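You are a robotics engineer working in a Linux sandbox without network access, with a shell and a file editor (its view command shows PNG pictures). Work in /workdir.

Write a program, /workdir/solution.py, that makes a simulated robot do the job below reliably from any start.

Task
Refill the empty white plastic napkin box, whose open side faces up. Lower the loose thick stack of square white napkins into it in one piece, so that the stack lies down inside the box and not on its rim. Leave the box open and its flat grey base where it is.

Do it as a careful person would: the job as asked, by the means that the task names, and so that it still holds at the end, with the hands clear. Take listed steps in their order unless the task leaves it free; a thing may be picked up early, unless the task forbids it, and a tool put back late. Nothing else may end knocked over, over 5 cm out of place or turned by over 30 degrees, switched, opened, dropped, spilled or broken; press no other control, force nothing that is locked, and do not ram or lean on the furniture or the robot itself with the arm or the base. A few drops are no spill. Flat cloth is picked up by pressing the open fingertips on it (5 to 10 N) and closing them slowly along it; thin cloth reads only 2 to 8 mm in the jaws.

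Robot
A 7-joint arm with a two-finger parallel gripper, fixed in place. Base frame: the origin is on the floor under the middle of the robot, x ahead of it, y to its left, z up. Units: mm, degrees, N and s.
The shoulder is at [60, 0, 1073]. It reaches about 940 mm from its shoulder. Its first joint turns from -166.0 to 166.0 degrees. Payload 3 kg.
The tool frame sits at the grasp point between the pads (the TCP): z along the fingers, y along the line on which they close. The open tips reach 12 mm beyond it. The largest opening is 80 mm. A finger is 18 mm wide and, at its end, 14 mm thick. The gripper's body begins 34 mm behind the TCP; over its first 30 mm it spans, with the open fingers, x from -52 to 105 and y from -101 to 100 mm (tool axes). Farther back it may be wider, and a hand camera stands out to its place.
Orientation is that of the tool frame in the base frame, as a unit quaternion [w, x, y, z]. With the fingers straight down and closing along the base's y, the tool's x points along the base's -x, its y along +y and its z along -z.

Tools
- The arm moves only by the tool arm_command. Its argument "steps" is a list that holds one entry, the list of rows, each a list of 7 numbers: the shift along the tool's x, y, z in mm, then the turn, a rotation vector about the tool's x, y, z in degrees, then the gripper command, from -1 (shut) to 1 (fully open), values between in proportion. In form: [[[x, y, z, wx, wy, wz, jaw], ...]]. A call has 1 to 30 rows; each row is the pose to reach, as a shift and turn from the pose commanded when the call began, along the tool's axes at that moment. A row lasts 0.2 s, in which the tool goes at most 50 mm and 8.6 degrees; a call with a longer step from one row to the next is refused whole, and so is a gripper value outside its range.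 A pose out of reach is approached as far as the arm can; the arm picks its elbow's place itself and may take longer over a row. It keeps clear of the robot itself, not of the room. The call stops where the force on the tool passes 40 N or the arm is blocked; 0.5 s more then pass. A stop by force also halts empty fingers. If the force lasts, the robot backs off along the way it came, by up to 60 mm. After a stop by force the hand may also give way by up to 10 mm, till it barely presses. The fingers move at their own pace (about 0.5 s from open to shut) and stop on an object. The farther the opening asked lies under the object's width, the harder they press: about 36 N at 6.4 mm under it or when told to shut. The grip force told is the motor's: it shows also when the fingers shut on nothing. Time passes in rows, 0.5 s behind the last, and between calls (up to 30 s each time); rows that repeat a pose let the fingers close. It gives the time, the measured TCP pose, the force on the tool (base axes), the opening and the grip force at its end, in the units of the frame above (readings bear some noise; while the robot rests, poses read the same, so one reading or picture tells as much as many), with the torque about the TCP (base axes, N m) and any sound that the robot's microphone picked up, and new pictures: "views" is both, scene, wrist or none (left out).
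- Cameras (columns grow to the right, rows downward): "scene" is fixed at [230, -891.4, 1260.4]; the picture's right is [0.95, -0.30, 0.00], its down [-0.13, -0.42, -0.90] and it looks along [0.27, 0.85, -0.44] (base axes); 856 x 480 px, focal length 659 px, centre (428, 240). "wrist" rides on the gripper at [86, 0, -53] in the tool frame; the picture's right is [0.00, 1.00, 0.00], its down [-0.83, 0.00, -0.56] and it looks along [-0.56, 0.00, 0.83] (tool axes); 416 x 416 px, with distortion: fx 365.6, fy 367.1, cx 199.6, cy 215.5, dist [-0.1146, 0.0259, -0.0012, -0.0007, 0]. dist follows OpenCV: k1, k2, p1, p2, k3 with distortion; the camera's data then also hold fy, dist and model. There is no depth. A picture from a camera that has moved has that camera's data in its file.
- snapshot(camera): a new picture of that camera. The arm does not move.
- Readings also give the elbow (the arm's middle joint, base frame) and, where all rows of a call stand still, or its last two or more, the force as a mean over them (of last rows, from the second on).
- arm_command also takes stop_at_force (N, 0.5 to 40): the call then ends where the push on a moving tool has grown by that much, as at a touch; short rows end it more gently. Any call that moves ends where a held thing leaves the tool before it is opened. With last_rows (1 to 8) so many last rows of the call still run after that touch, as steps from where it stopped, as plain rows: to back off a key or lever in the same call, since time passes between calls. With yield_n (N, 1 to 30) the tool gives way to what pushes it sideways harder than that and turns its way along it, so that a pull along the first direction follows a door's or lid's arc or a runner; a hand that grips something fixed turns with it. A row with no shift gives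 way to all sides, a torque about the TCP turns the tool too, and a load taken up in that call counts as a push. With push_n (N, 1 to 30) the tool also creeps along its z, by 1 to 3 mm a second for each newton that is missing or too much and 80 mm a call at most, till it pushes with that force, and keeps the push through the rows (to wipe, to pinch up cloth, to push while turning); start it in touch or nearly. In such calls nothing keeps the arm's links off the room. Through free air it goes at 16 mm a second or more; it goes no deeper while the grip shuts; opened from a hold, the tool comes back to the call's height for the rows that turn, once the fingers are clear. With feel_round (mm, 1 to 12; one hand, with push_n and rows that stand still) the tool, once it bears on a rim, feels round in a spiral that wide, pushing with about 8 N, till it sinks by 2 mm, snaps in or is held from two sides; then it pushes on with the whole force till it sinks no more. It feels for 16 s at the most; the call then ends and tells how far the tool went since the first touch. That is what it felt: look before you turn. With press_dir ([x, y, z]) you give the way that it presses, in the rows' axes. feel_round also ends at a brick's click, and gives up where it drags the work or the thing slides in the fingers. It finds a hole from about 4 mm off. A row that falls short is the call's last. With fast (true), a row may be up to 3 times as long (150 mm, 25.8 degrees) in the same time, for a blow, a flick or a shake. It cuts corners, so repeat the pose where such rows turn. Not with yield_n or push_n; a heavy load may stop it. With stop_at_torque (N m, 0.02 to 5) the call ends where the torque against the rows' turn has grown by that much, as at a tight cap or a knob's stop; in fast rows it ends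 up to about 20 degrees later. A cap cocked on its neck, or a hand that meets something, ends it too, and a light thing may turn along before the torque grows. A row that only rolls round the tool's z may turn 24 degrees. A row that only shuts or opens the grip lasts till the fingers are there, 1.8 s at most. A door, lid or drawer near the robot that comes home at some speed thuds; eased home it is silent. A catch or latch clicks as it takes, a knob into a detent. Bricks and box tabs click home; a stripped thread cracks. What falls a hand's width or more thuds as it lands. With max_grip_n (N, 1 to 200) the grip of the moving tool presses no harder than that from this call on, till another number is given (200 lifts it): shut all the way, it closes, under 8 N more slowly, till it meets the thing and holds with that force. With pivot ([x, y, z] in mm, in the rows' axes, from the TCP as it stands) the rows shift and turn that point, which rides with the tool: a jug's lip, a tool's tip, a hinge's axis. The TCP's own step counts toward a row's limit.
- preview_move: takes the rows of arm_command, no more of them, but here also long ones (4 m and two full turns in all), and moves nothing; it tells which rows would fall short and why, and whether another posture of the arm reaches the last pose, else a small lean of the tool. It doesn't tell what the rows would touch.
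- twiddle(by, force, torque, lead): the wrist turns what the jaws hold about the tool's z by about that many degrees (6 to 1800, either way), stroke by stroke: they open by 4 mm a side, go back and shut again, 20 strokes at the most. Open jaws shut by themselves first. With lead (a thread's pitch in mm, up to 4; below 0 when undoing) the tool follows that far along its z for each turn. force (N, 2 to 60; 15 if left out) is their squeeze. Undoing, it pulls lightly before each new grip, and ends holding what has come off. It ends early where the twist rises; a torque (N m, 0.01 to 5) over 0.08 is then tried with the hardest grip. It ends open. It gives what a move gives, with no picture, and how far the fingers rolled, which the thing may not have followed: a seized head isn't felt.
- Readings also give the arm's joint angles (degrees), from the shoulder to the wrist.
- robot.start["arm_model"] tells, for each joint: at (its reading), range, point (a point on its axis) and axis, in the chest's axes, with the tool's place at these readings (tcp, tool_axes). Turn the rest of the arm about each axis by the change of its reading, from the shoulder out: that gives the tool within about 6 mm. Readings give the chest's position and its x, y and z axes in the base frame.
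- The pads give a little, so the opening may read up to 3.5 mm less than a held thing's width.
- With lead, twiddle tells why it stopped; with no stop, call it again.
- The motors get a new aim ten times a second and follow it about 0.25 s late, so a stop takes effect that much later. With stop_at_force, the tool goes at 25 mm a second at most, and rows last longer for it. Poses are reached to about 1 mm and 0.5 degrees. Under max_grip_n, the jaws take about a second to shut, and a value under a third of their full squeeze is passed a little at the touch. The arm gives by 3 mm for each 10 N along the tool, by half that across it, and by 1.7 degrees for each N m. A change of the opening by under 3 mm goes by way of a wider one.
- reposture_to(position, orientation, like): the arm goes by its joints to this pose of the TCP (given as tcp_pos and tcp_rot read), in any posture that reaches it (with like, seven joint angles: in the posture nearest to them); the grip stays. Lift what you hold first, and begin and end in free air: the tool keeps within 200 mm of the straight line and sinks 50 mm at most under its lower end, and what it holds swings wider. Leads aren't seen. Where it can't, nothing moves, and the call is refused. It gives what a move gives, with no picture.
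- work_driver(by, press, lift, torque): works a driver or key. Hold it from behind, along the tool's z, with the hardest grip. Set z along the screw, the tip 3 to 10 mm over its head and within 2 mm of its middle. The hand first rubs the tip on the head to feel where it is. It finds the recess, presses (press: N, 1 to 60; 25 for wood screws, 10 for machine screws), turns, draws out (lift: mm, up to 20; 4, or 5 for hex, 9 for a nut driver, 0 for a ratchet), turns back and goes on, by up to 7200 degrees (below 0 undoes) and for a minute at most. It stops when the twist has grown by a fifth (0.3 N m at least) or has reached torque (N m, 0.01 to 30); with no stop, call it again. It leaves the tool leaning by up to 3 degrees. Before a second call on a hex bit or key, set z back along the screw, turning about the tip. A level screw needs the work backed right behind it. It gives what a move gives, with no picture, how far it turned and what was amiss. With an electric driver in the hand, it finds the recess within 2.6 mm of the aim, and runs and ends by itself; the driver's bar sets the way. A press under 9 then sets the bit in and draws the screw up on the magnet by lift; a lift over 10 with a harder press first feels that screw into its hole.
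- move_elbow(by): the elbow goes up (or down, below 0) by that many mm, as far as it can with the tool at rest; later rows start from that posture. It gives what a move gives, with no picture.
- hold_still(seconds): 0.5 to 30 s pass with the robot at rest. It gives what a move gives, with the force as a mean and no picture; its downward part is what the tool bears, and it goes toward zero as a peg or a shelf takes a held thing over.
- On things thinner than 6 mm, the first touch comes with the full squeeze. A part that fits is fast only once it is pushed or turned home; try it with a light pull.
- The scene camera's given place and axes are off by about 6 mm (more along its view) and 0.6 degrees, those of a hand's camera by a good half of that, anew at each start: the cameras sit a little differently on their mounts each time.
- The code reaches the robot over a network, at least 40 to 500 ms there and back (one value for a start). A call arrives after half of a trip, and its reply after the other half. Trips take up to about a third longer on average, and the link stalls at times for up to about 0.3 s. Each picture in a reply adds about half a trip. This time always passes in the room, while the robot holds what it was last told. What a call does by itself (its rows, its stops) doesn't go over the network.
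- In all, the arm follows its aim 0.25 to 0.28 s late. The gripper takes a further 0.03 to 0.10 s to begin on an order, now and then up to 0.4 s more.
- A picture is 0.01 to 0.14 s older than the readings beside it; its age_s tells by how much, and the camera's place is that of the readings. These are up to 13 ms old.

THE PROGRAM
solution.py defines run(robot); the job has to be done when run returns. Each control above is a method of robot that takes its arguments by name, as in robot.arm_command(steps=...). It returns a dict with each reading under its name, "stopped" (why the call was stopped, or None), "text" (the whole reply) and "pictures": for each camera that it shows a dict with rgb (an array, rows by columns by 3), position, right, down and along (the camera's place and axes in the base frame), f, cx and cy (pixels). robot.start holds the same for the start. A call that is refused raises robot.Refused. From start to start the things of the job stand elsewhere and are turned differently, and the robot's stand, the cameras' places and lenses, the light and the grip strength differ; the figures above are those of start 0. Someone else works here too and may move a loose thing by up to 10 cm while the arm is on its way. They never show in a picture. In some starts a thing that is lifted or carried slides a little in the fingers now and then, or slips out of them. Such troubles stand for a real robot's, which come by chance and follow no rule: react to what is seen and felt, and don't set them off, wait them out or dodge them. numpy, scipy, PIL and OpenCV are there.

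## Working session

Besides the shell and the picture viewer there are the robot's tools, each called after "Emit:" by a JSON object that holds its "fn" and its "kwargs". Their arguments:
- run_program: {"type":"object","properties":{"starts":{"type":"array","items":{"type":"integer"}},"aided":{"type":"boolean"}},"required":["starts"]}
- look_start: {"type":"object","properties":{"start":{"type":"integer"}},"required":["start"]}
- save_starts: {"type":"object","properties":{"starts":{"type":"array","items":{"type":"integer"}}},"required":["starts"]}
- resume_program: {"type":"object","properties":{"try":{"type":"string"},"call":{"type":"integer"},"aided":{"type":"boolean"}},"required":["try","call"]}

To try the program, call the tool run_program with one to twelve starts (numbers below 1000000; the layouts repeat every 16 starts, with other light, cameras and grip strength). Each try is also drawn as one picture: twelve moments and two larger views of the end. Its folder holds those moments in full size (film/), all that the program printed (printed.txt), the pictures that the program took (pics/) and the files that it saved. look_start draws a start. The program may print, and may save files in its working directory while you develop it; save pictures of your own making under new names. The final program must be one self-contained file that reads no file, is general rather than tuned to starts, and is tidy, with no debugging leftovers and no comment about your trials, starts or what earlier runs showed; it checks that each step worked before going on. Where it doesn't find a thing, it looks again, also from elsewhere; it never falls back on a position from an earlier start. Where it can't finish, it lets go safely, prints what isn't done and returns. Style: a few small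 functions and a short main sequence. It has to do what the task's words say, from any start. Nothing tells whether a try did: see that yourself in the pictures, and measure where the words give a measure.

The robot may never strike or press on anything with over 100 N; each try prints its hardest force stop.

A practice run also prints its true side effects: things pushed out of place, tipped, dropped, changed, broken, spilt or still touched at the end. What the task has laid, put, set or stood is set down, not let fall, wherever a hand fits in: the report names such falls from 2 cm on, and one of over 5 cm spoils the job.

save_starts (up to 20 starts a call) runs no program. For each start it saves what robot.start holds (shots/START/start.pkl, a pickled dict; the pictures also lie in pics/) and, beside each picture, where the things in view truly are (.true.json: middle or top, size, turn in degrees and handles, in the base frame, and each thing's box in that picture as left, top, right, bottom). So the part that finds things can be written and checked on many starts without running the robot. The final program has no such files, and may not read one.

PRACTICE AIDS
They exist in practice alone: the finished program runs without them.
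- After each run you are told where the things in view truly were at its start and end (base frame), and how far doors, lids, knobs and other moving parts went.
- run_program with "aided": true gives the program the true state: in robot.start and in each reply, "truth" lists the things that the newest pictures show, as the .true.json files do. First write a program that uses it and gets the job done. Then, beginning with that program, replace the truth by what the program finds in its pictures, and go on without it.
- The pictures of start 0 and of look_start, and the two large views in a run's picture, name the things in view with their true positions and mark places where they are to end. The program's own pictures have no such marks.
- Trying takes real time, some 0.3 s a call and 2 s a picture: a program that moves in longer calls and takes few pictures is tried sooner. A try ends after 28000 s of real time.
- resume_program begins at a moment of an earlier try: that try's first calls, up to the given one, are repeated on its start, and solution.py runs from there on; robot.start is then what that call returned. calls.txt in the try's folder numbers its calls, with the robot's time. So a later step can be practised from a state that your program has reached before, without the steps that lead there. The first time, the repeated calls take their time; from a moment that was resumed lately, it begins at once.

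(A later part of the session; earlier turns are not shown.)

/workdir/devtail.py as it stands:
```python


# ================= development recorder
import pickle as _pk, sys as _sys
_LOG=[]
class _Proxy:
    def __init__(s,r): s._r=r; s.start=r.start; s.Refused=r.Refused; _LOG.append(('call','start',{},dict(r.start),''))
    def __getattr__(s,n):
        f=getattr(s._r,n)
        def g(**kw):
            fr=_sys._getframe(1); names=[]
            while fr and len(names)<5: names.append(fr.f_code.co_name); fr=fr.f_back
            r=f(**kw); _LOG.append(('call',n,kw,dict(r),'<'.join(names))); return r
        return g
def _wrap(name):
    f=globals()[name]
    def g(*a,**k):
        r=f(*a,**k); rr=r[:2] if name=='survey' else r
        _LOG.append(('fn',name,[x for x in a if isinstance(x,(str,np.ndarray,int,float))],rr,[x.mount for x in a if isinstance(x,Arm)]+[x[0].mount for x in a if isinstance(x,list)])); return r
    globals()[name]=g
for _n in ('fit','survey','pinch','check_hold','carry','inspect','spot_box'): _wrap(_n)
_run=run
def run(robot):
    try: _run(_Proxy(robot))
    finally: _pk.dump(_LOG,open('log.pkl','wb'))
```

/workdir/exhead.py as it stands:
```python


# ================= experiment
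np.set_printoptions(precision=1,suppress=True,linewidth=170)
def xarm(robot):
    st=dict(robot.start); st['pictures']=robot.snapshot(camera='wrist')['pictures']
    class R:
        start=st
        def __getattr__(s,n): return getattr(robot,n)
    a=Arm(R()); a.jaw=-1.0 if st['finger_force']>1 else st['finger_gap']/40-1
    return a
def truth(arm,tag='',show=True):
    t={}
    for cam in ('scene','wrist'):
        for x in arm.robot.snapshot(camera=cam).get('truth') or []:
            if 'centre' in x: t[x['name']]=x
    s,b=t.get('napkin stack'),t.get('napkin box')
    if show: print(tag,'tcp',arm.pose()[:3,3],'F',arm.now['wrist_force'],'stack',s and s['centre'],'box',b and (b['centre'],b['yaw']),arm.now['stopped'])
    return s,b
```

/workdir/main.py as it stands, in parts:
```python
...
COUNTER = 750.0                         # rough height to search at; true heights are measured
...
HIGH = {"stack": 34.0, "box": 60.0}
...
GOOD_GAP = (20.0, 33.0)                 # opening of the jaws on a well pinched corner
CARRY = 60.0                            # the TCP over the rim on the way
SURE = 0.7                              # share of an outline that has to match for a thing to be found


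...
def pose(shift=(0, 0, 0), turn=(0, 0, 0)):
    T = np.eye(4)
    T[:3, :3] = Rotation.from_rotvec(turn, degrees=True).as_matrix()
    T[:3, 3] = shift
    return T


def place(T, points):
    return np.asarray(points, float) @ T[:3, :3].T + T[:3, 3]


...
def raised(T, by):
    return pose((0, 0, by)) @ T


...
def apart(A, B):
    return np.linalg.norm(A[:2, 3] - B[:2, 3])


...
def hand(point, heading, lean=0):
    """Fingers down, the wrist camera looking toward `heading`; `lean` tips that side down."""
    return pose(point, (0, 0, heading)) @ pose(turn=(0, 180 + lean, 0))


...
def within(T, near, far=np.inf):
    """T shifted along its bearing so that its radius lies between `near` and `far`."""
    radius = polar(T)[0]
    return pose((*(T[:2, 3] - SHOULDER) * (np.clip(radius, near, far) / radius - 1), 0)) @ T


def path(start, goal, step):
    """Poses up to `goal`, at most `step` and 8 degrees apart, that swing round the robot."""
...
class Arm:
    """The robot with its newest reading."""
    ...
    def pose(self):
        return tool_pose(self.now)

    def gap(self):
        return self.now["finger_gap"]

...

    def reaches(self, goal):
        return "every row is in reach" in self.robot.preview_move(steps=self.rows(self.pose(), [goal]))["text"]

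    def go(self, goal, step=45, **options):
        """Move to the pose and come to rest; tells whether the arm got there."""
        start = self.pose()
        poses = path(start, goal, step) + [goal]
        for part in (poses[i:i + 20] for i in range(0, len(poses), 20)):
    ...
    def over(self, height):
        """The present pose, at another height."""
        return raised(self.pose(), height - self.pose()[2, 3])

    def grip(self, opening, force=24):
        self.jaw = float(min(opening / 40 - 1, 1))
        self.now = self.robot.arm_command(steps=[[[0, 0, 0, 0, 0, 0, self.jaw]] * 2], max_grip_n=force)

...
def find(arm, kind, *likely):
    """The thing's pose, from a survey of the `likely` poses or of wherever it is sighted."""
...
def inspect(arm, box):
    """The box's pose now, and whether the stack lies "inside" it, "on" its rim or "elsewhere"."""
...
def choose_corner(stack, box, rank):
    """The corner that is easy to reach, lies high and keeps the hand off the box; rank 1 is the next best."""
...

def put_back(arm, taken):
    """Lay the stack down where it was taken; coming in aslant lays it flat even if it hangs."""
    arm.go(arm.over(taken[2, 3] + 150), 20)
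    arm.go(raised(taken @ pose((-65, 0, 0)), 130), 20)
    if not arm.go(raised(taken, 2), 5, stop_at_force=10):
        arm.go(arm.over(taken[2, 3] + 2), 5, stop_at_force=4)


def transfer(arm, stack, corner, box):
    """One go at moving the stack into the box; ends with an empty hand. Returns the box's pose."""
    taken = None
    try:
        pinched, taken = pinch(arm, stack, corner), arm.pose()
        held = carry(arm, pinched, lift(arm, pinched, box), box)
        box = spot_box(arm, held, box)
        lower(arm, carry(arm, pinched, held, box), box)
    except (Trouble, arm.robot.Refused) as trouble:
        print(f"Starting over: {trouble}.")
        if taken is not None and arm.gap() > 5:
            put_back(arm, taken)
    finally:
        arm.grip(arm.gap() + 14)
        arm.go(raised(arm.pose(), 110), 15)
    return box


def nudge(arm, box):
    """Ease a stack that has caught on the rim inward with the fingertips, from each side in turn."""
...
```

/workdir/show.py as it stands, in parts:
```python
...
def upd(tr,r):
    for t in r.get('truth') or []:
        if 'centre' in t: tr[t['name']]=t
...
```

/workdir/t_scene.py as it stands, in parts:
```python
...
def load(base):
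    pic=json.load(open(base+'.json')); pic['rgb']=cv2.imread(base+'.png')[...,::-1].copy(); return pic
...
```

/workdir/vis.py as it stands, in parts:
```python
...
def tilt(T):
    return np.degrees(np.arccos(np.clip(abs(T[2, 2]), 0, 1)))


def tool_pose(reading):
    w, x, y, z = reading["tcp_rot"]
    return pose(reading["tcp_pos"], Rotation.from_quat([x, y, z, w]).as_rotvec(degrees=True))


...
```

Emit:
{"fn": "run_program", "kwargs": {"starts": [566014,12,43,45,41,8,6,101,103,2001,5,4], "aided": true}}

```text
start 566014: the program ran to its end; ended at 227 s after 149 calls; force stops 0; side effects: napkins is still touched; picture: runs/030_start566014/film.png
truly, at the start (base frame, mm): napkin stack middle [368.0, 368.0, 767.0]; napkin box top [511.0, 114.0, 753.0], turned 48.0 degrees; napkin box middle [511.0, 114.0, 780.0], turned 48.0 degrees
truly, at the end (base frame, mm): napkin stack middle [365.0, 382.0, 795.0]; napkin box middle [511.0, 114.0, 780.0], turned 48.0 degrees; napkin box base middle [596.0, 596.0, 757.0], turned -43.0 degrees; napkin wrapper middle [247.0, 655.0, 769.0]
R 0 ask 34 F 28.4 gap 24.8 | 23.9/30/3.0 23.7/29/2.3 23.6/30/1.8 23.3/28/0.5 23.1/28/1.4 23.3/28/0.8
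R 1 ask 31 F 25.2 gap 25.4 | 25.4/25/0.5 25.0/24/1.2 25.0/24/1.5 25.0/25/1.3 25.0/24/1.5 24.9/24/1.4
R 2 ask 24 F 16.9 gap 26.8 | 26.0/21/1.5 25.3/23/1.1 25.3/23/1.6 25.2/23/2.3 25.2/23/2.8 25.2/22/4.8
R 3 ask 28 F 21.9 gap 25.5 | 25.2/23/0.8 25.2/24/2.5 25.2/23/3.3 25.2/23/2.8 25.1/22/2.6 25.1/23/3.3

start 12: the program ran to its end; ended at 171 s after 116 calls; force stops 0; side effects: none; picture: runs/030_start12/film.png
truly, at the start (base frame, mm): napkin stack middle [403.0, 403.0, 767.0]; napkin box top [618.0, 335.0, 753.0], turned -147.0 degrees; napkin wrapper middle [282.0, 690.0, 769.0]
truly, at the end (base frame, mm): napkin stack middle [422.0, 459.0, 767.0]; napkin box middle [618.0, 335.0, 780.0], turned -147.0 degrees; napkin wrapper middle [282.0, 690.0, 769.0]; napkin box base middle [631.0, 631.0, 757.0], turned -43.0 degrees
R 0 ask 28 F 22.7 gap 26.9 | 26.5/23/4.7 25.7/25/6.3 25.7/24/6.0 25.5/23/6.4 19.0/23/13.7 LOST
R 1 ask 31 F 27.0 gap 25.3 | 25.5/26/5.3 25.3/24/6.2 25.3/25/6.7 25.2/24/31.2 LOST
R 2 ask 34 F 25.6 gap 25.1 | 24.1/28/-0.7 24.5/27/-0.2 23.8/27/1.2 15.5/27/15.2 LOST
R 3 ask 24 F 18.4 gap 27.3 | 25.5/21/0.9 25.1/21/1.3 out LOST

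start 43: the program ran to its end; ended at 202 s after 134 calls; force stops 0; side effects: none; picture: runs/030_start43/film.png
truly, at the start (base frame, mm): napkin stack middle [438.0, 368.0, 767.0]
truly, at the end (base frame, mm): napkin stack middle [421.0, 409.0, 767.0]; napkin box middle [681.0, 343.0, 780.0], turned 27.0 degrees; napkin box base middle [666.0, 596.0, 757.0], turned -43.0 degrees; napkin wrapper middle [318.0, 655.0, 769.0]
R 0 ask 31 F 19.5 gap 27.4 | 27.4/20/2.7 27.0/19/5.6 26.9/19/6.3 26.9/19/6.1 20.4/20/16.0 LOST
R 1 ask 28 F 20.3 gap 27.7 | 27.2/19/0.4 26.9/18/1.9 26.8/18/2.9 26.8/18/2.8 26.8/18/2.6 15.6/20/16.3 LOST
R 2 ask 34 F 19.8 gap 26.1 | 26.1/20/-1.2 22.9/19/3.0 22.2/18/3.4 21.7/17/2.3 16.1/18/15.0 LOST
R 3 ask 24 F 19.6 gap 26.8 | 26.8/19/1.0 26.4/18/3.9 26.4/19/3.9 out LOST

start 45: the program ran to its end; ended at 196 s after 154 calls; force stops 0; side effects: napkins is still touched; picture: runs/030_start45/film.png
truly, at the start (base frame, mm): napkin stack middle [438.0, 438.0, 767.0]; napkin wrapper middle [318.0, 725.0, 769.0]
truly, at the end (base frame, mm): napkin stack middle [434.0, 455.0, 793.0]; napkin box middle [717.0, 359.0, 780.0], turned -59.0 degrees; napkin box base middle [666.0, 666.0, 757.0], turned -43.0 degrees; napkin wrapper middle [318.0, 725.0, 769.0]
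R 0 ask 34 F 33.6 gap 24.1 | 23.5/34/2.7 23.4/32/3.1 23.4/32/2.6 23.5/32/3.4 23.3/32/3.3 23.1/31/3.0
R 1 ask 31 F 26.2 gap 24.3 | 24.2/25/4.8 24.2/25/5.3 23.8/25/6.8 23.9/24/7.4 23.9/25/7.9 23.8/25/8.1
R 2 ask 24 F 19.6 gap 26.2 | 26.1/19/0.5 25.5/20/2.9 25.6/21/2.7 25.6/20/2.7 25.7/20/2.9 25.4/21/3.1
R 3 ask 28 F 23.7 gap 25.9 | 25.6/23/1.9 25.2/22/4.4 25.1/22/4.5 25.2/21/4.3 25.1/22/4.7 25.1/22/5.3

start 41: the program ran to its end; ended at 208 s after 133 calls; force stops 0; side effects: napkins is still touched; picture: runs/030_start41/film.png
truly, at the start (base frame, mm): napkin stack middle [438.0, 439.0, 767.0]; napkin wrapper middle [318.0, 726.0, 769.0]
truly, at the end (base frame, mm): napkin stack middle [444.0, 473.0, 780.0]; napkin box middle [704.0, 498.0, 780.0], turned -142.0 degrees; napkin box base middle [666.0, 667.0, 757.0], turned -43.0 degrees; napkin wrapper middle [318.0, 726.0, 769.0]
R 0 ask 34 F 25.1 gap 25.5 | 25.4/25/2.7 25.3/24/4.1 25.2/24/5.3 25.2/24/5.8 out LOST
R 1 ask 24 F 25.7 gap 24.9 | 24.8/25/-1.9 25.1/24/-1.3 24.5/25/-1.4 24.5/24/-2.1 24.4/24/-1.4 out LOST
R 2 ask 28 F 25.3 gap 25.9 | 25.5/25/3.6 25.3/24/4.0 25.2/24/2.2 out LOST
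R 3 ask 31 F 24.7 gap 24.8 | 24.6/25/-2.2 24.5/24/-2.3 20.8/23/3.4 20.4/22/4.4 20.4/22/4.5 out LOST

start 8: the program ran to its end; ended at 137 s after 116 calls; force stops 0; side effects: napkins is still touched; picture: runs/030_start8/film.png
truly, at the start (base frame, mm): napkin stack middle [438.0, 368.0, 767.0]; napkin box top [561.0, 218.0, 753.0], turned 34.0 degrees; napkin box middle [561.0, 218.0, 780.0], turned 34.0 degrees
truly, at the end (base frame, mm): napkin stack middle [466.0, 404.0, 782.0]; napkin box middle [561.0, 218.0, 780.0], turned 34.0 degrees; napkin wrapper middle [318.0, 655.0, 769.0]; napkin box base middle [666.0, 596.0, 757.0], turned -43.0 degrees
R 0 ask 28 F 22.9 gap 26.5 | 26.2/22/4.6 26.1/22/5.4 26.1/22/5.2 26.1/21/5.1 16.3/21/15.9 LOST
R 1 ask 24 F 19.0 gap 27.4 | 26.7/20/1.0 26.7/20/3.5 26.7/20/4.2 26.7/20/4.9 out LOST
R 2 ask 34 F 28.0 gap 25.8 | 24.3/30/4.4 24.3/29/3.0 24.0/28/4.7 23.9/27/6.0 out LOST
R 3 ask 31 F 25.9 gap 24.0 | out LOST

start 6: the program ran to its end; ended at 155 s after 131 calls; force stops 0; side effects: napkins is still touched; picture: runs/030_start6/film.png
truly, at the start (base frame, mm): napkin stack middle [438.0, 368.0, 767.0]; napkin box top [643.0, 289.0, 753.0], turned 138.0 degrees; napkin box middle [643.0, 289.0, 780.0], turned 138.0 degrees
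truly, at the end (base frame, mm): napkin stack middle [449.0, 401.0, 781.0]; napkin box middle [643.0, 289.0, 780.0], turned 138.0 degrees; napkin box base middle [666.0, 596.0, 757.0], turned -43.0 degrees; napkin wrapper middle [318.0, 655.0, 769.0]
R 0 ask 34 F 29.6 gap 25.0 | 24.1/31/2.1 24.3/30/4.8 23.3/26/11.9 LOST
R 1 ask 24 F 17.6 gap 27.0 | 26.0/21/2.7 25.5/23/6.2 25.5/23/6.8 25.0/21/8.2 out LOST
R 2 ask 31 F 25.7 gap 24.7 | 24.1/24/4.9 22.0/23/5.7 20.9/24/2.6 20.8/22/3.5 20.0/24/4.1 out LOST
R 3 ask 28 F 21.0 gap 25.5 | 21.6/24/2.7 20.5/22/3.5 20.1/25/3.5 20.0/23/3.6 19.9/23/4.2 out LOST

start 101: the program ran to its end; ended at 171 s after 143 calls; force stops 0; side effects: napkins is still touched; picture: runs/030_start101/film.png
truly, at the start (base frame, mm): napkin stack middle [403.0, 332.0, 767.0]; napkin wrapper middle [283.0, 619.0, 769.0]
truly, at the end (base frame, mm): napkin stack middle [399.0, 348.0, 792.0]; napkin box base middle [631.0, 560.0, 757.0], turned -43.0 degrees; napkin wrapper middle [283.0, 619.0, 769.0]; napkin box middle [803.0, 146.0, 780.0], turned 157.0 degrees
R 0 ask 24 F 19.7 gap 27.2 | 27.2/21/3.5 26.9/20/6.5 26.9/21/6.3 27.0/20/6.7 out LOST
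R 1 ask 34 F 30.2 gap 25.3 | 25.2/30/1.8 25.2/29/2.6 25.0/30/2.6 24.6/28/2.5 24.6/29/3.2 24.6/29/3.3
R 2 ask 31 F 28.1 gap 25.7 | 25.4/27/4.4 25.4/27/4.5 25.3/26/5.5 25.0/26/4.8 25.0/26/5.5 25.1/25/7.3
R 3 ask 28 F 23.2 gap 26.2 | 26.0/23/3.6 25.8/22/4.4 25.8/22/4.2 25.8/22/3.9 25.7/22/4.3 25.9/22/4.6

start 103: the program ran to its end; ended at 188 s after 143 calls; force stops 0; side effects: napkins is still touched; picture: runs/030_start103/film.png
truly, at the start (base frame, mm): napkin stack middle [403.0, 332.0, 767.0]; napkin box middle [564.0, 232.0, 780.0], turned -32.0 degrees
truly, at the end (base frame, mm): napkin stack middle [397.0, 357.0, 781.0]; napkin box middle [564.0, 232.0, 780.0], turned -32.0 degrees; napkin box base middle [631.0, 561.0, 757.0], turned -43.0 degrees; napkin wrapper middle [282.0, 619.0, 769.0]
R 0 ask 24 F 25.4 gap 26.6 | 25.7/25/3.1 25.7/25/4.0 25.7/25/4.4 26.0/24/4.6 26.0/24/4.1 26.0/24/4.4
R 1 ask 34 F 24.7 gap 26.2 | 25.9/24/3.1 25.9/24/3.4 25.7/24/3.8 26.0/24/4.0 25.6/24/5.8 25.6/24/5.8
R 2 ask 31 F 24.7 gap 26.3 | 25.8/24/3.6 26.0/24/4.2 25.6/24/6.2 25.6/23/7.5 22.1/23/13.6 LOST
R 3 ask 28 F 25.6 gap 24.9 | 24.8/25/-0.0 24.2/25/1.0 20.8/23/2.3 20.5/22/3.1 20.2/21/3.7 out LOST

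start 2001: the program ran to its end; ended at 177 s after 150 calls; force stops 0; side effects: napkins is still touched; picture: runs/030_start2001/film.png
truly, at the start (base frame, mm): napkin stack middle [438.0, 368.0, 767.0]; napkin box top [580.0, 167.0, 753.0], turned -98.0 degrees; napkin box middle [580.0, 167.0, 780.0], turned -98.0 degrees
truly, at the end (base frame, mm): napkin stack middle [435.0, 361.0, 792.0]; napkin box middle [580.0, 167.0, 780.0], turned -98.0 degrees; napkin box base middle [666.0, 596.0, 757.0], turned -43.0 degrees; napkin wrapper middle [318.0, 655.0, 769.0]
R 0 ask 28 F 25.5 gap 26.0 | 26.0/24/2.9 26.0/25/3.3 26.0/24/4.2 25.8/23/3.7 25.8/23/3.6 out LOST
R 1 ask 31 F 24.7 gap 26.6 | 26.2/24/3.1 26.1/24/3.3 26.2/23/3.8 26.1/24/3.8 26.1/24/4.4 26.1/24/3.7
R 2 ask 34 F 29.2 gap 25.9 | 25.3/28/3.0 25.3/28/3.4 25.4/27/4.4 25.3/26/4.1 25.1/26/7.1 24.7/27/6.8
R 3 ask 24 F 20.8 gap 27.0 | 26.6/23/2.5 26.1/22/4.5 26.1/22/5.7 26.1/22/6.0 26.1/21/5.9 26.1/21/5.0

start 5: the program ran to its end; ended at 225 s after 139 calls; force stops 0; side effects: napkins is still touched; picture: runs/030_start5/film.png
truly, at the start (base frame, mm): napkin stack middle [403.0, 332.0, 767.0]; napkin wrapper middle [283.0, 619.0, 769.0]
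truly, at the end (base frame, mm): napkin stack middle [388.0, 348.0, 782.0]; napkin box base middle [631.0, 560.0, 757.0], turned -43.0 degrees; napkin wrapper middle [283.0, 619.0, 769.0]; napkin box middle [803.0, 146.0, 780.0], turned 157.0 degrees
R 0 ask 31 F 26.4 gap 25.9 | 25.9/25/6.5 25.8/25/7.2 25.3/24/6.6 25.3/25/6.7 25.4/24/7.2 25.3/24/9.4
R 1 ask 34 F 34.8 gap 22.8 | 22.1/35/-2.6 22.3/35/-2.4 21.8/34/-1.6 21.8/34/-2.1 21.7/33/-1.9 21.5/33/-0.3
R 2 ask 24 F 18.9 gap 25.7 | 25.3/20/0.0 25.3/20/0.1 25.3/20/0.0 18.8/21/17.4 LOST
R 3 ask 28 F 22.0 gap 24.7 | 24.2/24/-0.4 24.1/24/-0.5 24.1/23/-0.2 24.1/24/-0.5 20.6/24/14.7 LOST

start 4: the program ran to its end; ended at 165 s after 148 calls; force stops 0; side effects: napkins is still touched; picture: runs/030_start4/film.png
truly, at the start (base frame, mm): napkin stack middle [332.0, -474.0, 767.0]
truly, at the end (base frame, mm): napkin stack middle [330.0, -486.0, 792.0]; napkin wrapper middle [619.0, -353.0, 769.0]; napkin box middle [393.0, -781.0, 780.0], turned 146.0 degrees; napkin box base middle [561.0, -702.0, 757.0], turned -133.0 degrees
R 0 ask 31 F 24.6 gap 25.3 | 25.2/25/4.8 25.1/24/4.5 25.1/24/4.2 25.1/24/3.6 24.9/24/4.2 24.9/24/5.0
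R 1 ask 28 F 20.8 gap 25.9 | 25.3/24/4.3 25.3/24/4.3 25.3/24/4.5 25.2/23/4.8 25.2/23/4.6 25.1/23/5.3
R 2 ask 34 F 28.3 gap 24.2 | 24.3/28/5.5 24.3/28/4.8 24.2/27/5.0 24.2/28/4.3 24.4/27/4.9 24.4/27/5.3
R 3 ask 24 F 20.8 gap 26.0 | 25.4/23/5.0 25.4/21/4.9 25.3/22/5.8 25.2/21/6.1 25.3/21/5.7 25.3/22/5.6
```

```bash
cd /workdir && python3 - <<'E'
s=open('main_v24.py').read()
old=s[s.index('def put_back'):s.index('def transfer')]
new='''def put_back(arm, taken):
    """Lay the stack down where it was taken; coming in aslant lays it flat even if it hangs."""
    if arm.pose()[2, 3] > taken[2, 3] + 40:
        high, beyond = COUNTER + HIGH["box"] + HANG, taken @ pose((-65, 0, 0))
        for T in (arm.over(high), raised(beyond, high - beyond[2, 3]), raised(beyond, 130)):
            arm.go(T, 15)
    if not arm.go(raised(taken, 2), 5, stop_at_force=10):
        arm.go(arm.over(taken[2, 3] + 2), 5, stop_at_force=4)


'''
s=s.replace(old,new)
s=s.replace('''CARRY = 60.0                            # the TCP over the rim on the way
''','''CARRY = 60.0                            # the TCP over the rim on the way
HANG = 170.0                            # the same, for a stack that hangs down from the fingers to clear it
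''')
open('main.py','w').write(s)
E
cat > ex_pb.py <<'E'
def run(robot):
    arm=xarm(robot); truth(arm,f'at resume gap {arm.gap()}')
    taken=hand((374.5,306.5,778.9),-84)
    g=arm.go
    def go(*a,**k):
        r=g(*a,**k); truth(arm,f'  go {r} gap {arm.gap()}'); return r
    arm.go=go
    put_back(arm,taken); arm.grip(arm.gap()+14); arm.go(raised(arm.pose(),110),15)
E
cat main.py exhead.py ex_pb.py > solution.py && python3 -c "import solution"
```

```text
(no output)
```

Emit:
{"fn": "resume_program", "kwargs": {"try": "026_start566014", "call": 48, "aided": true}}

```text
start 566014: the program ran to its end; ended at 106 s after 20 calls; force stops 0; side effects: none; picture: runs/031_start566014/film.png
truly, at the start (base frame, mm): napkin stack middle [368.0, 368.0, 767.0]; napkin box top [511.0, 114.0, 753.0], turned 48.0 degrees; napkin box middle [511.0, 114.0, 780.0], turned 48.0 degrees
truly, at the end (base frame, mm): napkin stack middle [383.0, 240.0, 767.0]; napkin box middle [511.0, 114.0, 780.0], turned 48.0 degrees; napkin box base middle [596.0, 596.0, 757.0], turned -43.0 degrees; napkin wrapper middle [247.0, 655.0, 769.0]
at resume gap 26.5 tcp [448.8 111.9 868.8] F [-0.2, 0.1, -0.4] stack [510.0, 111.0, 849.0] box ([511.0, 114.0, 780.0], 48.0) None
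  go True gap 26.5 tcp [448.6 112.  980.1] F [0.4, -0.2, -0.2] stack [510.0, 111.0, 960.0] box ([511.0, 114.0, 780.0], 48.0) None
  go True gap 26.1 tcp [382.3 241.3 979.1] F [0.3, 0.0, -0.2] stack [388.0, 180.0, 959.0] box ([511.0, 114.0, 780.0], 48.0) None
  go True gap 26.1 tcp [379.5 240.9 908.4] F [-0.2, 0.5, -0.5] stack [385.0, 179.0, 888.0] box ([511.0, 114.0, 780.0], 48.0) None
  go True gap 25.1 tcp [376.1 307.3 781.8] F [-0.2, -0.3, -0.2] stack [383.0, 245.0, 769.0] box ([511.0, 114.0, 780.0], 48.0) None
  go True gap 39.1 tcp [374.9 306.3 890.6] F [-0.3, 0.2, 0.0] stack [383.0, 240.0, 767.0] box ([511.0, 114.0, 780.0], 48.0) None
```

```bash
cd /workdir && cat > ex_hang.py <<'E'

_F={'n':0,'done':False}
_check,_put,_spot=check_hold,put_back,spot_box
def sagged(arm):
    s,b=truth(arm,show=False)
    return place(np.linalg.inv(arm.pose()),s['centre']) if s else None
def spot_box(arm,held,box):
    r=_spot(arm,held,box)
    if not _F['done']:
        _F['done']=True
        for f in (17,15,13.5,12,11,10,9,8,7):
            arm.grip(0,f); q=sagged(arm)
            if q is None or q[2]>27 or arm.gap()<15: break
        arm.grip(0); truth(arm,f'   pivot at {f} N gap {arm.gap()} in tool {sagged(arm)}')
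    return r
def put_back(arm,t):
    g=arm.go
    def go(*a,**k):
        r=g(*a,**k); truth(arm,f'     go {r} gap {arm.gap()}'); return r
    arm.go=go
    _put(arm,t); del arm.go
    if STOP: raise SystemExit
STOP=False
E
cat main.py exhead.py ex_hang.py > solution.py && python3 -c "import solution"
```

```text
(no output)
```

Emit:
{"fn": "run_program", "kwargs": {"starts": [566014,4,9,5,0,15], "aided": true}}

```text
start 566014: the program ran to its end; ended at 238 s after 153 calls; force stops 0; side effects: none; picture: runs/032_start566014/film.png
truly, at the start (base frame, mm): napkin stack middle [368.0, 368.0, 767.0]; napkin box top [511.0, 114.0, 753.0], turned 48.0 degrees; napkin box middle [511.0, 114.0, 780.0], turned 48.0 degrees
truly, at the end (base frame, mm): napkin stack middle [510.0, 115.0, 769.0]; napkin box top [509.0, 113.0, 753.0], turned 47.0 degrees; napkin box middle [509.0, 113.0, 780.0], turned 47.0 degrees
   pivot at 13.5 N gap 19.5 in tool [-52.4   3.6  45.2] tcp [448.6 111.1 872.1] F [-0.2, 0.1, 0.5] stack [501.0, 116.0, 827.0] box ([510.0, 113.0, 780.0], 47.0) None
Starting over: the stack has slipped in the fingers.
     go True gap 19.4 tcp [448.8 111.7 979.4] F [-0.4, -0.9, -0.3] stack [493.0, 118.0, 925.0] box ([509.0, 113.0, 780.0], 47.0) None
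     go True gap 13.5 tcp [366.8 372.1 979.8] F [0.3, 0.7, -0.2] stack [364.0, 415.0, 921.0] box ([509.0, 113.0, 780.0], 47.0) None
     go True gap 13.5 tcp [368.6 369.7 908.5] F [0.0, 0.0, -1.5] stack [366.0, 413.0, 850.0] box ([509.0, 113.0, 780.0], 47.0) None
     go True gap 13.6 tcp [373.7 308.1 781.8] F [1.3, -0.3, 1.9] stack [369.0, 377.0, 767.0] box ([509.0, 113.0, 780.0], 47.0) None
The stack lies in the box.

start 4: the program ran to its end; ended at 184 s after 169 calls; force stops 0; side effects: none; picture: runs/032_start4/film.png
truly, at the start (base frame, mm): napkin stack middle [332.0, -474.0, 767.0]
truly, at the end (base frame, mm): napkin stack middle [391.0, -779.0, 769.0]; napkin box top [393.0, -781.0, 753.0], turned 147.0 degrees; napkin box middle [393.0, -781.0, 780.0], turned 147.0 degrees; napkin box base middle [561.0, -702.0, 757.0], turned -133.0 degrees
   pivot at 13.5 N gap 23.4 in tool [-52.7   0.4  42.4] tcp [ 382.8 -718.3  869.4] F [0.4, 0.1, -0.2] stack [393.0, -770.0, 827.0] box ([393.0, -780.0, 780.0], 146.0) None
Starting over: the stack has slipped in the fingers.
     go True gap 23.4 tcp [ 380.8 -717.7  980.2] F [-0.2, 0.1, -0.9] stack [388.0, -754.0, 923.0] box ([393.0, -780.0, 780.0], 146.0) None
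     go True gap 23.4 tcp [ 332.  -479.6  977.4] F [0.5, 1.2, -0.6] stack [336.0, -516.0, 920.0] box ([393.0, -780.0, 780.0], 146.0) None
     go True gap 23.4 tcp [ 333.6 -478.5  909.1] F [0.0, -0.8, -0.4] stack [338.0, -515.0, 851.0] box ([393.0, -780.0, 780.0], 146.0) None
     go True gap 18.9 tcp [ 326.5 -414.7  781. ] F [-0.3, 0.5, -0.1] stack [335.0, -481.0, 768.0] box ([393.0, -780.0, 780.0], 146.0) None
The stack lies in the box.

start 9: the program ran to its end; ended at 94 s after 88 calls; force stops 0; side effects: none; picture: runs/032_start9/film.png
truly, at the start (base frame, mm): napkin stack middle [438.0, 438.0, 767.0]
truly, at the end (base frame, mm): napkin stack middle [706.0, 496.0, 769.0]; napkin box top [704.0, 499.0, 753.0], turned -142.0 degrees; napkin box middle [704.0, 499.0, 780.0], turned -142.0 degrees; napkin box base middle [666.0, 666.0, 757.0], turned -43.0 degrees
   pivot at 10 N gap 0.0 in tool [-61.5  -3.3 101.1] tcp [694.4 435.5 870.1] F [0.5, 0.4, 1.1] stack [706.0, 496.0, 769.0] box ([704.0, 499.0, 780.0], -142.0) None
Starting over: the stack has slipped in the fingers.
The stack lies in the box.

start 5: the program ran to its end; ended at 121 s after 80 calls; force stops 0; side effects: none; picture: runs/032_start5/film.png
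truly, at the start (base frame, mm): napkin stack middle [403.0, 332.0, 767.0]; napkin wrapper middle [283.0, 619.0, 769.0]
truly, at the end (base frame, mm): napkin stack middle [802.0, 143.0, 770.0]; napkin box top [803.0, 147.0, 753.0], turned 157.0 degrees; napkin box middle [803.0, 147.0, 780.0], turned 157.0 degrees; standing paper napkin middle [1018.0, -29.0, 840.0]; full napkin box middle [1018.0, -28.0, 785.0], turned -37.0 degrees; full napkin box base middle [1018.0, -28.0, 757.0], turned -37.0 degrees; salt shaker middle [1146.0, 156.0, 794.0], turned -45.0 degrees
   pivot at 12 N gap 0.0 in tool [-58.1  -3.3 100.8] tcp [747.2 124.5 871. ] F [-0.2, -0.2, 0.3] stack [802.0, 143.0, 770.0] box ([803.0, 147.0, 780.0], 157.0) None
Starting over: the stack has slipped in the fingers.
The stack lies in the box.

start 0: the program ran to its end; ended at 503 s after 390 calls; force stops 0; side effects: none; picture: runs/032_start0/film.png
truly, at the start (base frame, mm): napkin stack middle [520.0, -100.0, 767.0]; napkin box top [499.0, -327.0, 753.0], turned -65.0 degrees; napkin box middle [499.0, -327.0, 780.0], turned -65.0 degrees
truly, at the end (base frame, mm): napkin stack middle [478.0, -352.0, 796.0]; napkin box middle [472.0, -352.0, 780.0], turned -57.0 degrees
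   pivot at 12 N gap 24.0 in tool [-51.7   0.2  44.4] tcp [ 441.2 -302.6  870.3] F [-0.2, -0.3, -0.3] stack [490.0, -320.0, 826.0] box ([498.0, -327.0, 780.0], -65.0) None
Starting over: the stack has slipped in the fingers.
     go True gap 16.8 tcp [ 437.9 -306.2  979.2] F [-0.1, -0.1, -0.2] stack [464.0, -316.0, 912.0] box ([498.0, -327.0, 780.0], -65.0) None
     go True gap 16.1 tcp [ 522.8 -103.1  980.5] F [-1.7, -0.5, -0.1] stack [546.0, -123.0, 914.0] box ([498.0, -327.0, 780.0], -65.0) None
     go True gap 16.1 tcp [ 520.5 -101.3  905.8] F [0.1, -1.0, -0.6] stack [544.0, -122.0, 840.0] box ([498.0, -327.0, 780.0], -65.0) None
     go True gap 16.0 tcp [472.8 -64.9 783.4] F [0.0, 0.1, 1.2] stack [526.0, -108.0, 768.0] box ([498.0, -327.0, 780.0], -65.0) None
Starting over: the arm did not get there: stopped in row 7: the held thing left the tool; the commanded pose is now the measured one.
Starting over: the stack has slipped in the fingers.
     go True gap 21.1 tcp [ 514.9 -229.2  981.4] F [0.2, 0.2, -0.3] stack [517.0, -258.0, 917.0] box ([498.0, -328.0, 780.0], -65.0) None
     go True gap 16.8 tcp [ 537.4 -187.2  981.5] F [0.5, -0.8, -0.7] stack [522.0, -209.0, 914.0] box ([498.0, -328.0, 780.0], -65.0) None
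     go True gap 16.8 tcp [ 534.3 -186.   909. ] F [1.0, -0.4, -0.7] stack [518.0, -208.0, 841.0] box ([498.0, -328.0, 780.0], -65.0) None
     go True gap 12.7 tcp [ 576.4 -132.1  781.9] F [1.1, 0.6, 0.3] stack [533.0, -189.0, 768.0] box ([495.0, -336.0, 780.0], -65.0) None
Starting over: the arm did not get there: stopped in row 4: the held thing left the tool; the commanded pose is now the measured one.
Starting over: the box is out of reach.
     go True gap 27.9 tcp [ 613.8 -265.5  979.7] F [0.3, 0.2, -1.3] stack [553.0, -253.0, 964.0] box ([480.0, -348.0, 780.0], -59.0) None
     go True gap 27.9 tcp [ 546.5 -251.2  979.9] F [0.3, -0.6, -0.4] stack [486.0, -239.0, 965.0] box ([480.0, -348.0, 780.0], -59.0) None
     go True gap 27.9 tcp [ 548.7 -252.7  909.2] F [0.4, -0.4, -0.5] stack [488.0, -240.0, 894.0] box ([480.0, -348.0, 780.0], -59.0) None
     go True gap 22.7 tcp [ 614.8 -266.8  780.1] F [0.1, 0.3, -0.3] stack [552.0, -247.0, 784.0] box ([472.0, -352.0, 780.0], -57.0) None
Starting over: the arm did not get there: stopped in row 8: the held thing left the tool; the commanded pose is now the measured one.
Not done: the stack was not seen lying in the box.

start 15: the program ran to its end; ended at 194 s after 156 calls; force stops 0; side effects: none; picture: runs/032_start15/film.png
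truly, at the start (base frame, mm): napkin stack middle [520.0, -100.0, 767.0]; napkin box top [356.0, -251.0, 753.0], turned -84.0 degrees; napkin box middle [356.0, -251.0, 780.0], turned -84.0 degrees
truly, at the end (base frame, mm): napkin stack middle [352.0, -250.0, 769.0]; napkin box top [356.0, -251.0, 753.0], turned -84.0 degrees; napkin box middle [356.0, -251.0, 780.0], turned -84.0 degrees
   pivot at 12 N gap 24.1 in tool [-51.    0.1  44.4] tcp [ 307.7 -210.6  871.5] F [0.0, -0.4, -0.6] stack [347.0, -243.0, 827.0] box ([355.0, -250.0, 780.0], -84.0) None
Starting over: the stack has slipped in the fingers.
     go True gap 16.9 tcp [ 306.6 -209.7  979.6] F [-0.3, 1.0, -1.5] stack [329.0, -229.0, 913.0] box ([355.0, -250.0, 780.0], -84.0) None
     go True gap 16.8 tcp [ 522.8 -102.8  978.7] F [-0.5, -0.8, -0.2] stack [546.0, -123.0, 912.0] box ([355.0, -250.0, 780.0], -84.0) None
     go True gap 16.8 tcp [ 522.1 -103.2  909.2] F [0.5, -0.5, -0.4] stack [545.0, -123.0, 843.0] box ([355.0, -250.0, 780.0], -84.0) None
     go True gap 16.1 tcp [472.4 -61.1 782.3] F [-0.4, -1.8, 1.0] stack [525.0, -104.0, 768.0] box ([355.0, -250.0, 780.0], -84.0) None
The stack lies in the box.
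```

View /workdir/runs/032_start0/film.png

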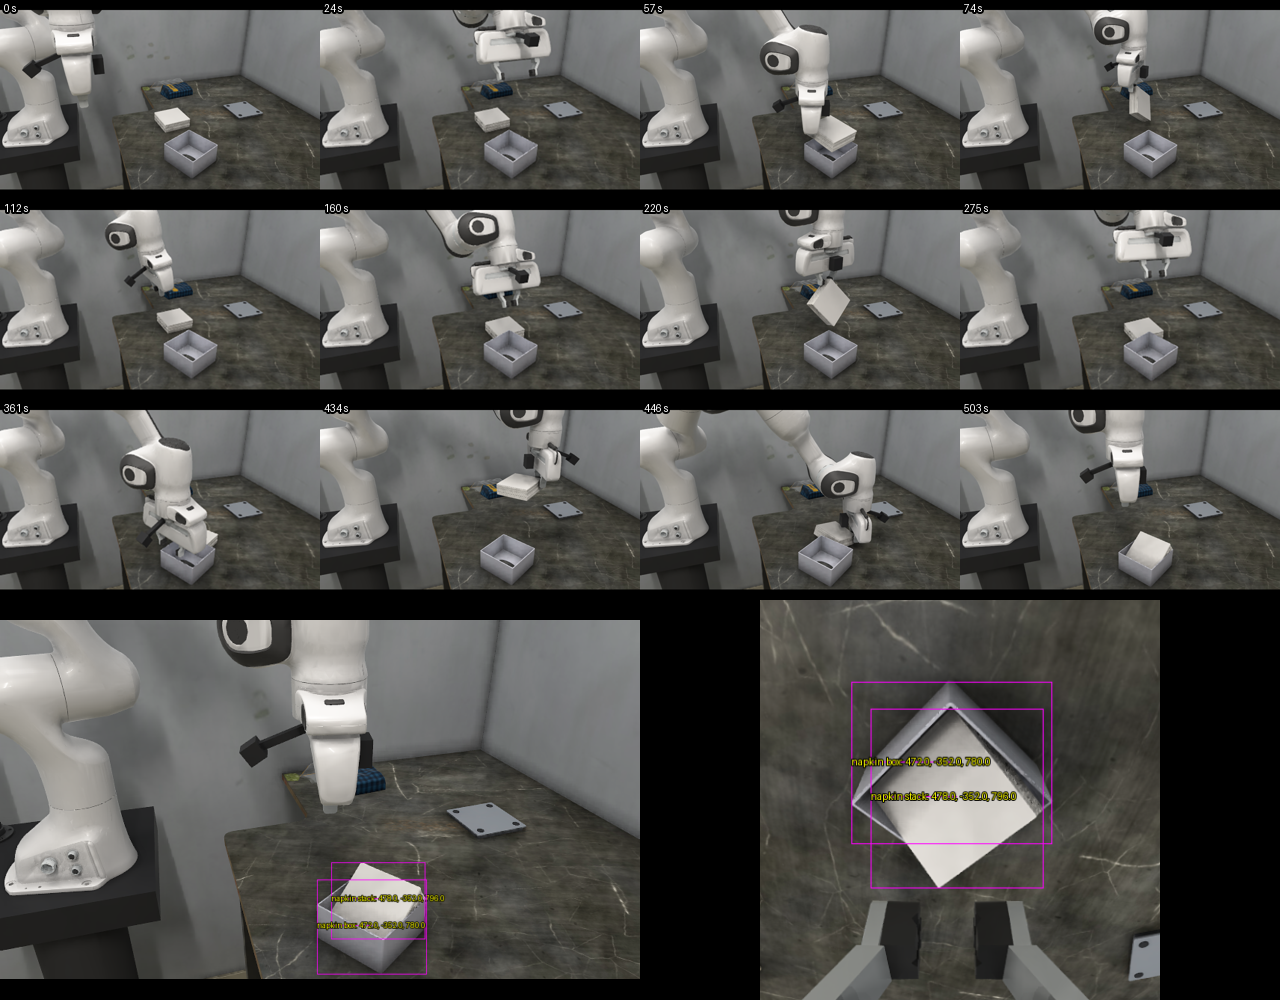

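```bash
cd /workdir && cp main.py solution.py && python3 - <<'E'
import json,glob,os
import numpy as np
from PIL import Image, ImageDraw
fs=sorted(glob.glob('runs/032_start0/pics/*_wrist.json'))
sel=[]
for f in fs:
    if f.endswith('true.json'): continue
    p=json.load(open(f))
    if p['position'][2]<880: sel.append(f)
print([(os.path.basename(f)[:3],round(json.load(open(f))['position'][2])) for f in sel])
W=Image.new('RGB',(300*6,300*((len(sel)+5)//6)))
for i,f in enumerate(sel):
    im=Image.open(f[:-5]+'.png').resize((300,300)); ImageDraw.Draw(im).text((4,4),os.path.basename(f)[:3],fill=(255,255,0)); W.paste(im,(300*(i%6),300*(i//6)))
W.save('/tmp/m0.png')
E
```

```text
[('037', 861), ('045', 862), ('087', 836), ('136', 862), ('145', 862), ('195', 858), ('202', 861), ('220', 833), ('267', 864), ('275', 864), ('353', 862), ('360', 861), ('383', 834), ('414', 864), ('420', 862)]
```

View /tmp/m0.png

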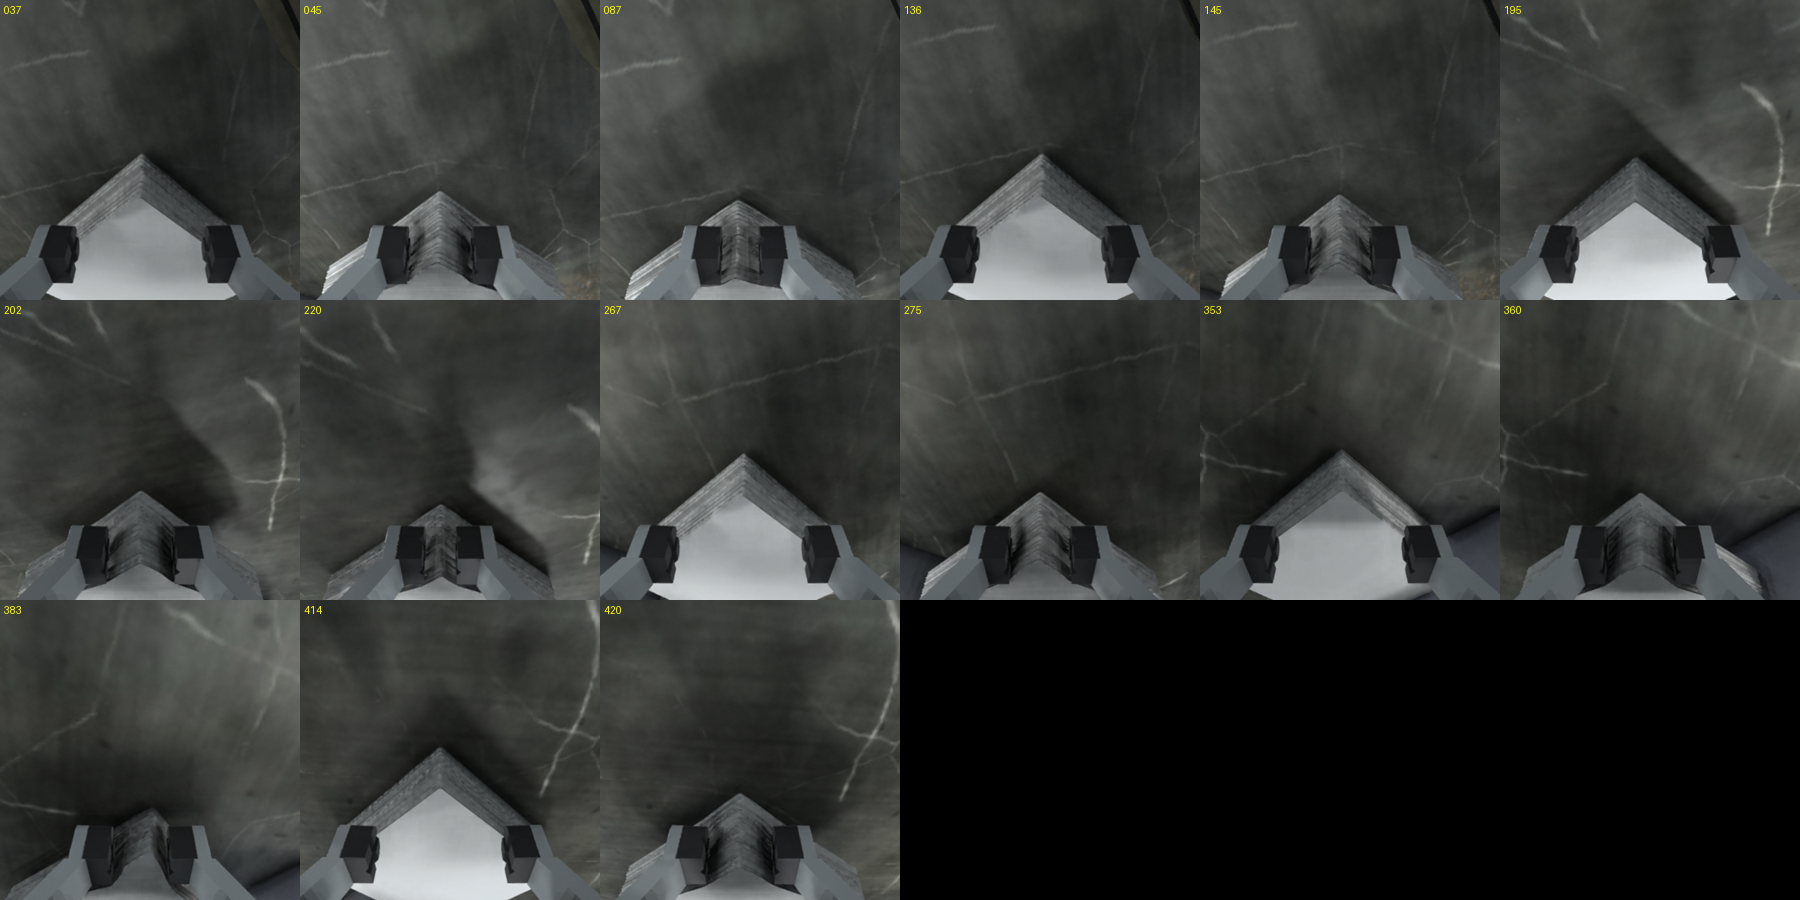

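```bash
cd /workdir && cat > t25.py <<'E'
from show import *
for d in sorted(sum((glob.glob('runs/'+p+'*') for p in sys.argv[1:]),[])):
    try: L=pickle.load(open(d+'/log.pkl','rb'))
    except Exception: continue
    rows=[];tr={}
    for e in L:
        if e[0]=='call':
            upd(tr,e[3])
            if e[1] in('arm_command','start'):
                now=e[3]
                if rows and now.get('stopped') and 'left' in now['stopped'] and 'lower' not in e[4]: rows[-1]+=' LEFT('+e[4].split('<')[2]+')'
                if rows and e[2].get('max_grip_n')==6: rows[-1]+=' lowered'
                if rows and 'put_back' in e[4] and 'PB' not in rows[-1]: rows[-1]+=' PB'
        elif e[1]=='pinch':
            t=tr.get('napkin stack'); q=place(np.linalg.inv(tool_pose(now)),t['centre']) if t else ''
            rows.append(f"t{now['t']:4.0f} F{now['finger_force']:.0f} g{now['finger_gap']} {q}:")
        elif e[1]=='check_hold': rows[-1]+=f" {tilt(e[3]):.0f}/{now['finger_gap']:.1f}"
    for i,r in enumerate(rows):
        if i: print(d[5:].ljust(13),i,r)
E
python3 t25.py 018 019 020 021 022; python3 - <<'E'
import pickle,glob,collections
c=collections.Counter(); ex={}
for d in glob.glob('/workdir/runs/02[012]_start*')+glob.glob('/workdir/runs/019*'):
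    try: L=pickle.load(open(d+'/log.pkl','rb'))
    except Exception: continue
    for e in L:
        if e[0]=='call' and e[1]=='preview_move':
            import re
            k=re.sub(r'-?[\d.]+','#',e[3]['text'])[:330]; c[k]+=1; ex[k]=e[3]['text']
for k,n in c.most_common(6): print(n,ex[k][:600],'\n')
E
```

```text
019_start4    1 t 120 F21 g25.7 [-62.8   0.7  12.6]: 4/25.7 5/25.7 4/25.7 7/25.8 7/25.8 lowered
019_start9    1 t 152 F19 g27.2 [-62.3   0.5  11.6]: 6/27.3 7/27.2 7/27.2 lowered
020_start10   1 t 132 F22 g25.4 [-62.4  -0.3  12.5]: 6/25.5 6/25.5 6/25.5 7/25.5 lowered
020_start2    1 t 150 F22 g27.0 [-62.    0.8  11.7]: 2/27.0 7/26.3 7/26.3 lowered
020_start4    1 t 122 F21 g25.9 [-61.8  -0.3  13.9]: 7/25.8 4/25.8 7/25.6 7/25.6 lowered
020_start5    1 t 236 F17 g28.1 [-62.8   0.4  12.1]: 3/27.8 7/26.9 7/26.7 9/26.7 7/26.6 lowered
021_start1    1 t 123 F20 g25.5 [-63.    0.3  12.9]: 5/25.5 6/25.6 7/25.5 7/25.5 lowered
021_start10   1 t 134 F24 g24.8 [-62.6  -0.3  12.1]: 4/24.8 3/24.3 6/24.4 6/24.4 6/24.4 lowered
021_start2    1 t 141 F22 g27.1 [-62.1   1.1  10.7]: 2/27.0 4/27.0 7/26.5 4/26.5 lowered
021_start3    1 t 131 F21 g24.1 [-63.8   0.4  11.5]: 1/24.1 1/24.1 2/24.1 2/24.1 lowered
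021_start4    1 t 125 F22 g24.9 [-63.1   0.1  12.3]: 4/24.9 1/24.6 4/24.6 4/24.3 4/24.3 lowered
650 every row is in reach 

80 would fall short: row 1 (row 1: the arm is stretched; short by 15.0 mm and 3.0 degrees; no clear posture reaches the last pose from here; it does with the tool turned by [-16.0, -25.0, -3.0] degrees about the base axes) 

50 would fall short: row 1 (row 1: the arm is stretched; short by 61.0 mm and 55.0 degrees; no clear posture reaches the last pose from here) 
```

```bash
cd /workdir && python3 - <<'E'
s=open('main.py').read()
old=s[s.index('    def reaches'):s.index('    def go(')]
new='''    def reaches(self, goal):
        """Whether the arm gets there, with the wrist turning the way that it will."""
        way = path(self.pose(), goal, np.inf)
        steps = self.rows(self.pose(), [within(way[len(way) // 2], 0, 650), goal])
        return "every row is in reach" in self.robot.preview_move(steps=steps)["text"]

'''
s=s.replace(old,new)
old=s[s.index('def run(robot)'):]
new='''def run(robot):
    arm, stack, box = Arm(robot), None, None
    for rank in (0, 0, 1, 0, 0, 1, 0, 0):
        try:
            stack = find(arm, "stack", stack, box)
            if box is None or apart(stack, box) > 140:
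                box = find(arm, "box", box)
            box = transfer(arm, stack, choose_corner(stack, box, rank), box)
        except (Trouble, robot.Refused) as trouble:
            print(f"Starting over: {trouble}.")
        if box is None:
            continue
        box, where = inspect(arm, box)
        if where == "on":
            nudge(arm, box)
            box, where = inspect(arm, box)
        if where == "inside":
            print("The stack lies in the box.")
            return
    print("Not done: the stack was not seen lying in the box.")
'''
s=s.replace(old,new)
open('main.py','w').write(s)
E
grep -n "raise Trouble\|must_go\|Refused" main.py
```

```text
328:    def must_go(self, goal, step=45, **options):
330:            raise Trouble(f"the arm did not get there: {self.now['stopped'] or 'out of reach'}")
335:            self.must_go(goal, step, **options)
414:    raise Trouble(f"the {kind} is not in sight")
450:        raise Trouble("the box is in the way of the fingers")
458:        arm.must_go(pinch_pose(stack, corner) @ pose((0, 0, -height)))
461:            raise Trouble("the stack is no longer where it was")
468:        raise Trouble("the corner is not well pinched")
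483:        raise Trouble("the stack has slipped in the fingers")
489:    arm.must_go(arm.pose() @ pose((0, 0, -30)), 10)
491:    arm.must_go(arm.over(max(box[2, 3] + CARRY, arm.pose()[2, 3])), 15)
509:    raise Trouble("the box is out of reach")
516:        arm.must_go(T, 21)
528:    arm.must_go(within(raised(arm.pose(), 130), NEAREST + 30), 20)
535:    raise Trouble("the box is no longer where it was")
567:    except (Trouble, arm.robot.Refused) as trouble:
604:        except (Trouble, robot.Refused) as trouble:
```

```bash
cd /workdir && python3 - <<'E'
s=open('main.py').read()
old=s[s.index('def run(robot)'):]
new='''def confirm(arm, box):
    """The box's pose now, and whether the stack lies in it, if need be after a nudge."""
    box, where = inspect(arm, box)
    if where == "on":
        nudge(arm, box)
        box, where = inspect(arm, box)
    return box, where == "inside"


def run(robot):
    arm, stack, box, done = Arm(robot), None, None, False
    for rank in (0, 0, 1, 0, 0, 1, 0, 0):
        try:
            stack = find(arm, "stack", stack, box)
            if box is None or apart(stack, box) > 140:
                box = find(arm, "box", box)
            box = transfer(arm, stack, choose_corner(stack, box, rank), box)
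        except (Trouble, robot.Refused) as trouble:
            print(f"Starting over: {trouble}.")
        if box is not None:
            box, done = confirm(arm, box)
        if done:
            print("The stack lies in the box.")
            return
    print("Not done: the stack was not seen lying in the box.")
'''
open('main.py','w').write(s.replace(old,new))
E
cat main.py exhead.py ex_hang.py devtail.py > solution.py && python3 -c "import solution"
```

```text
(no output)
```

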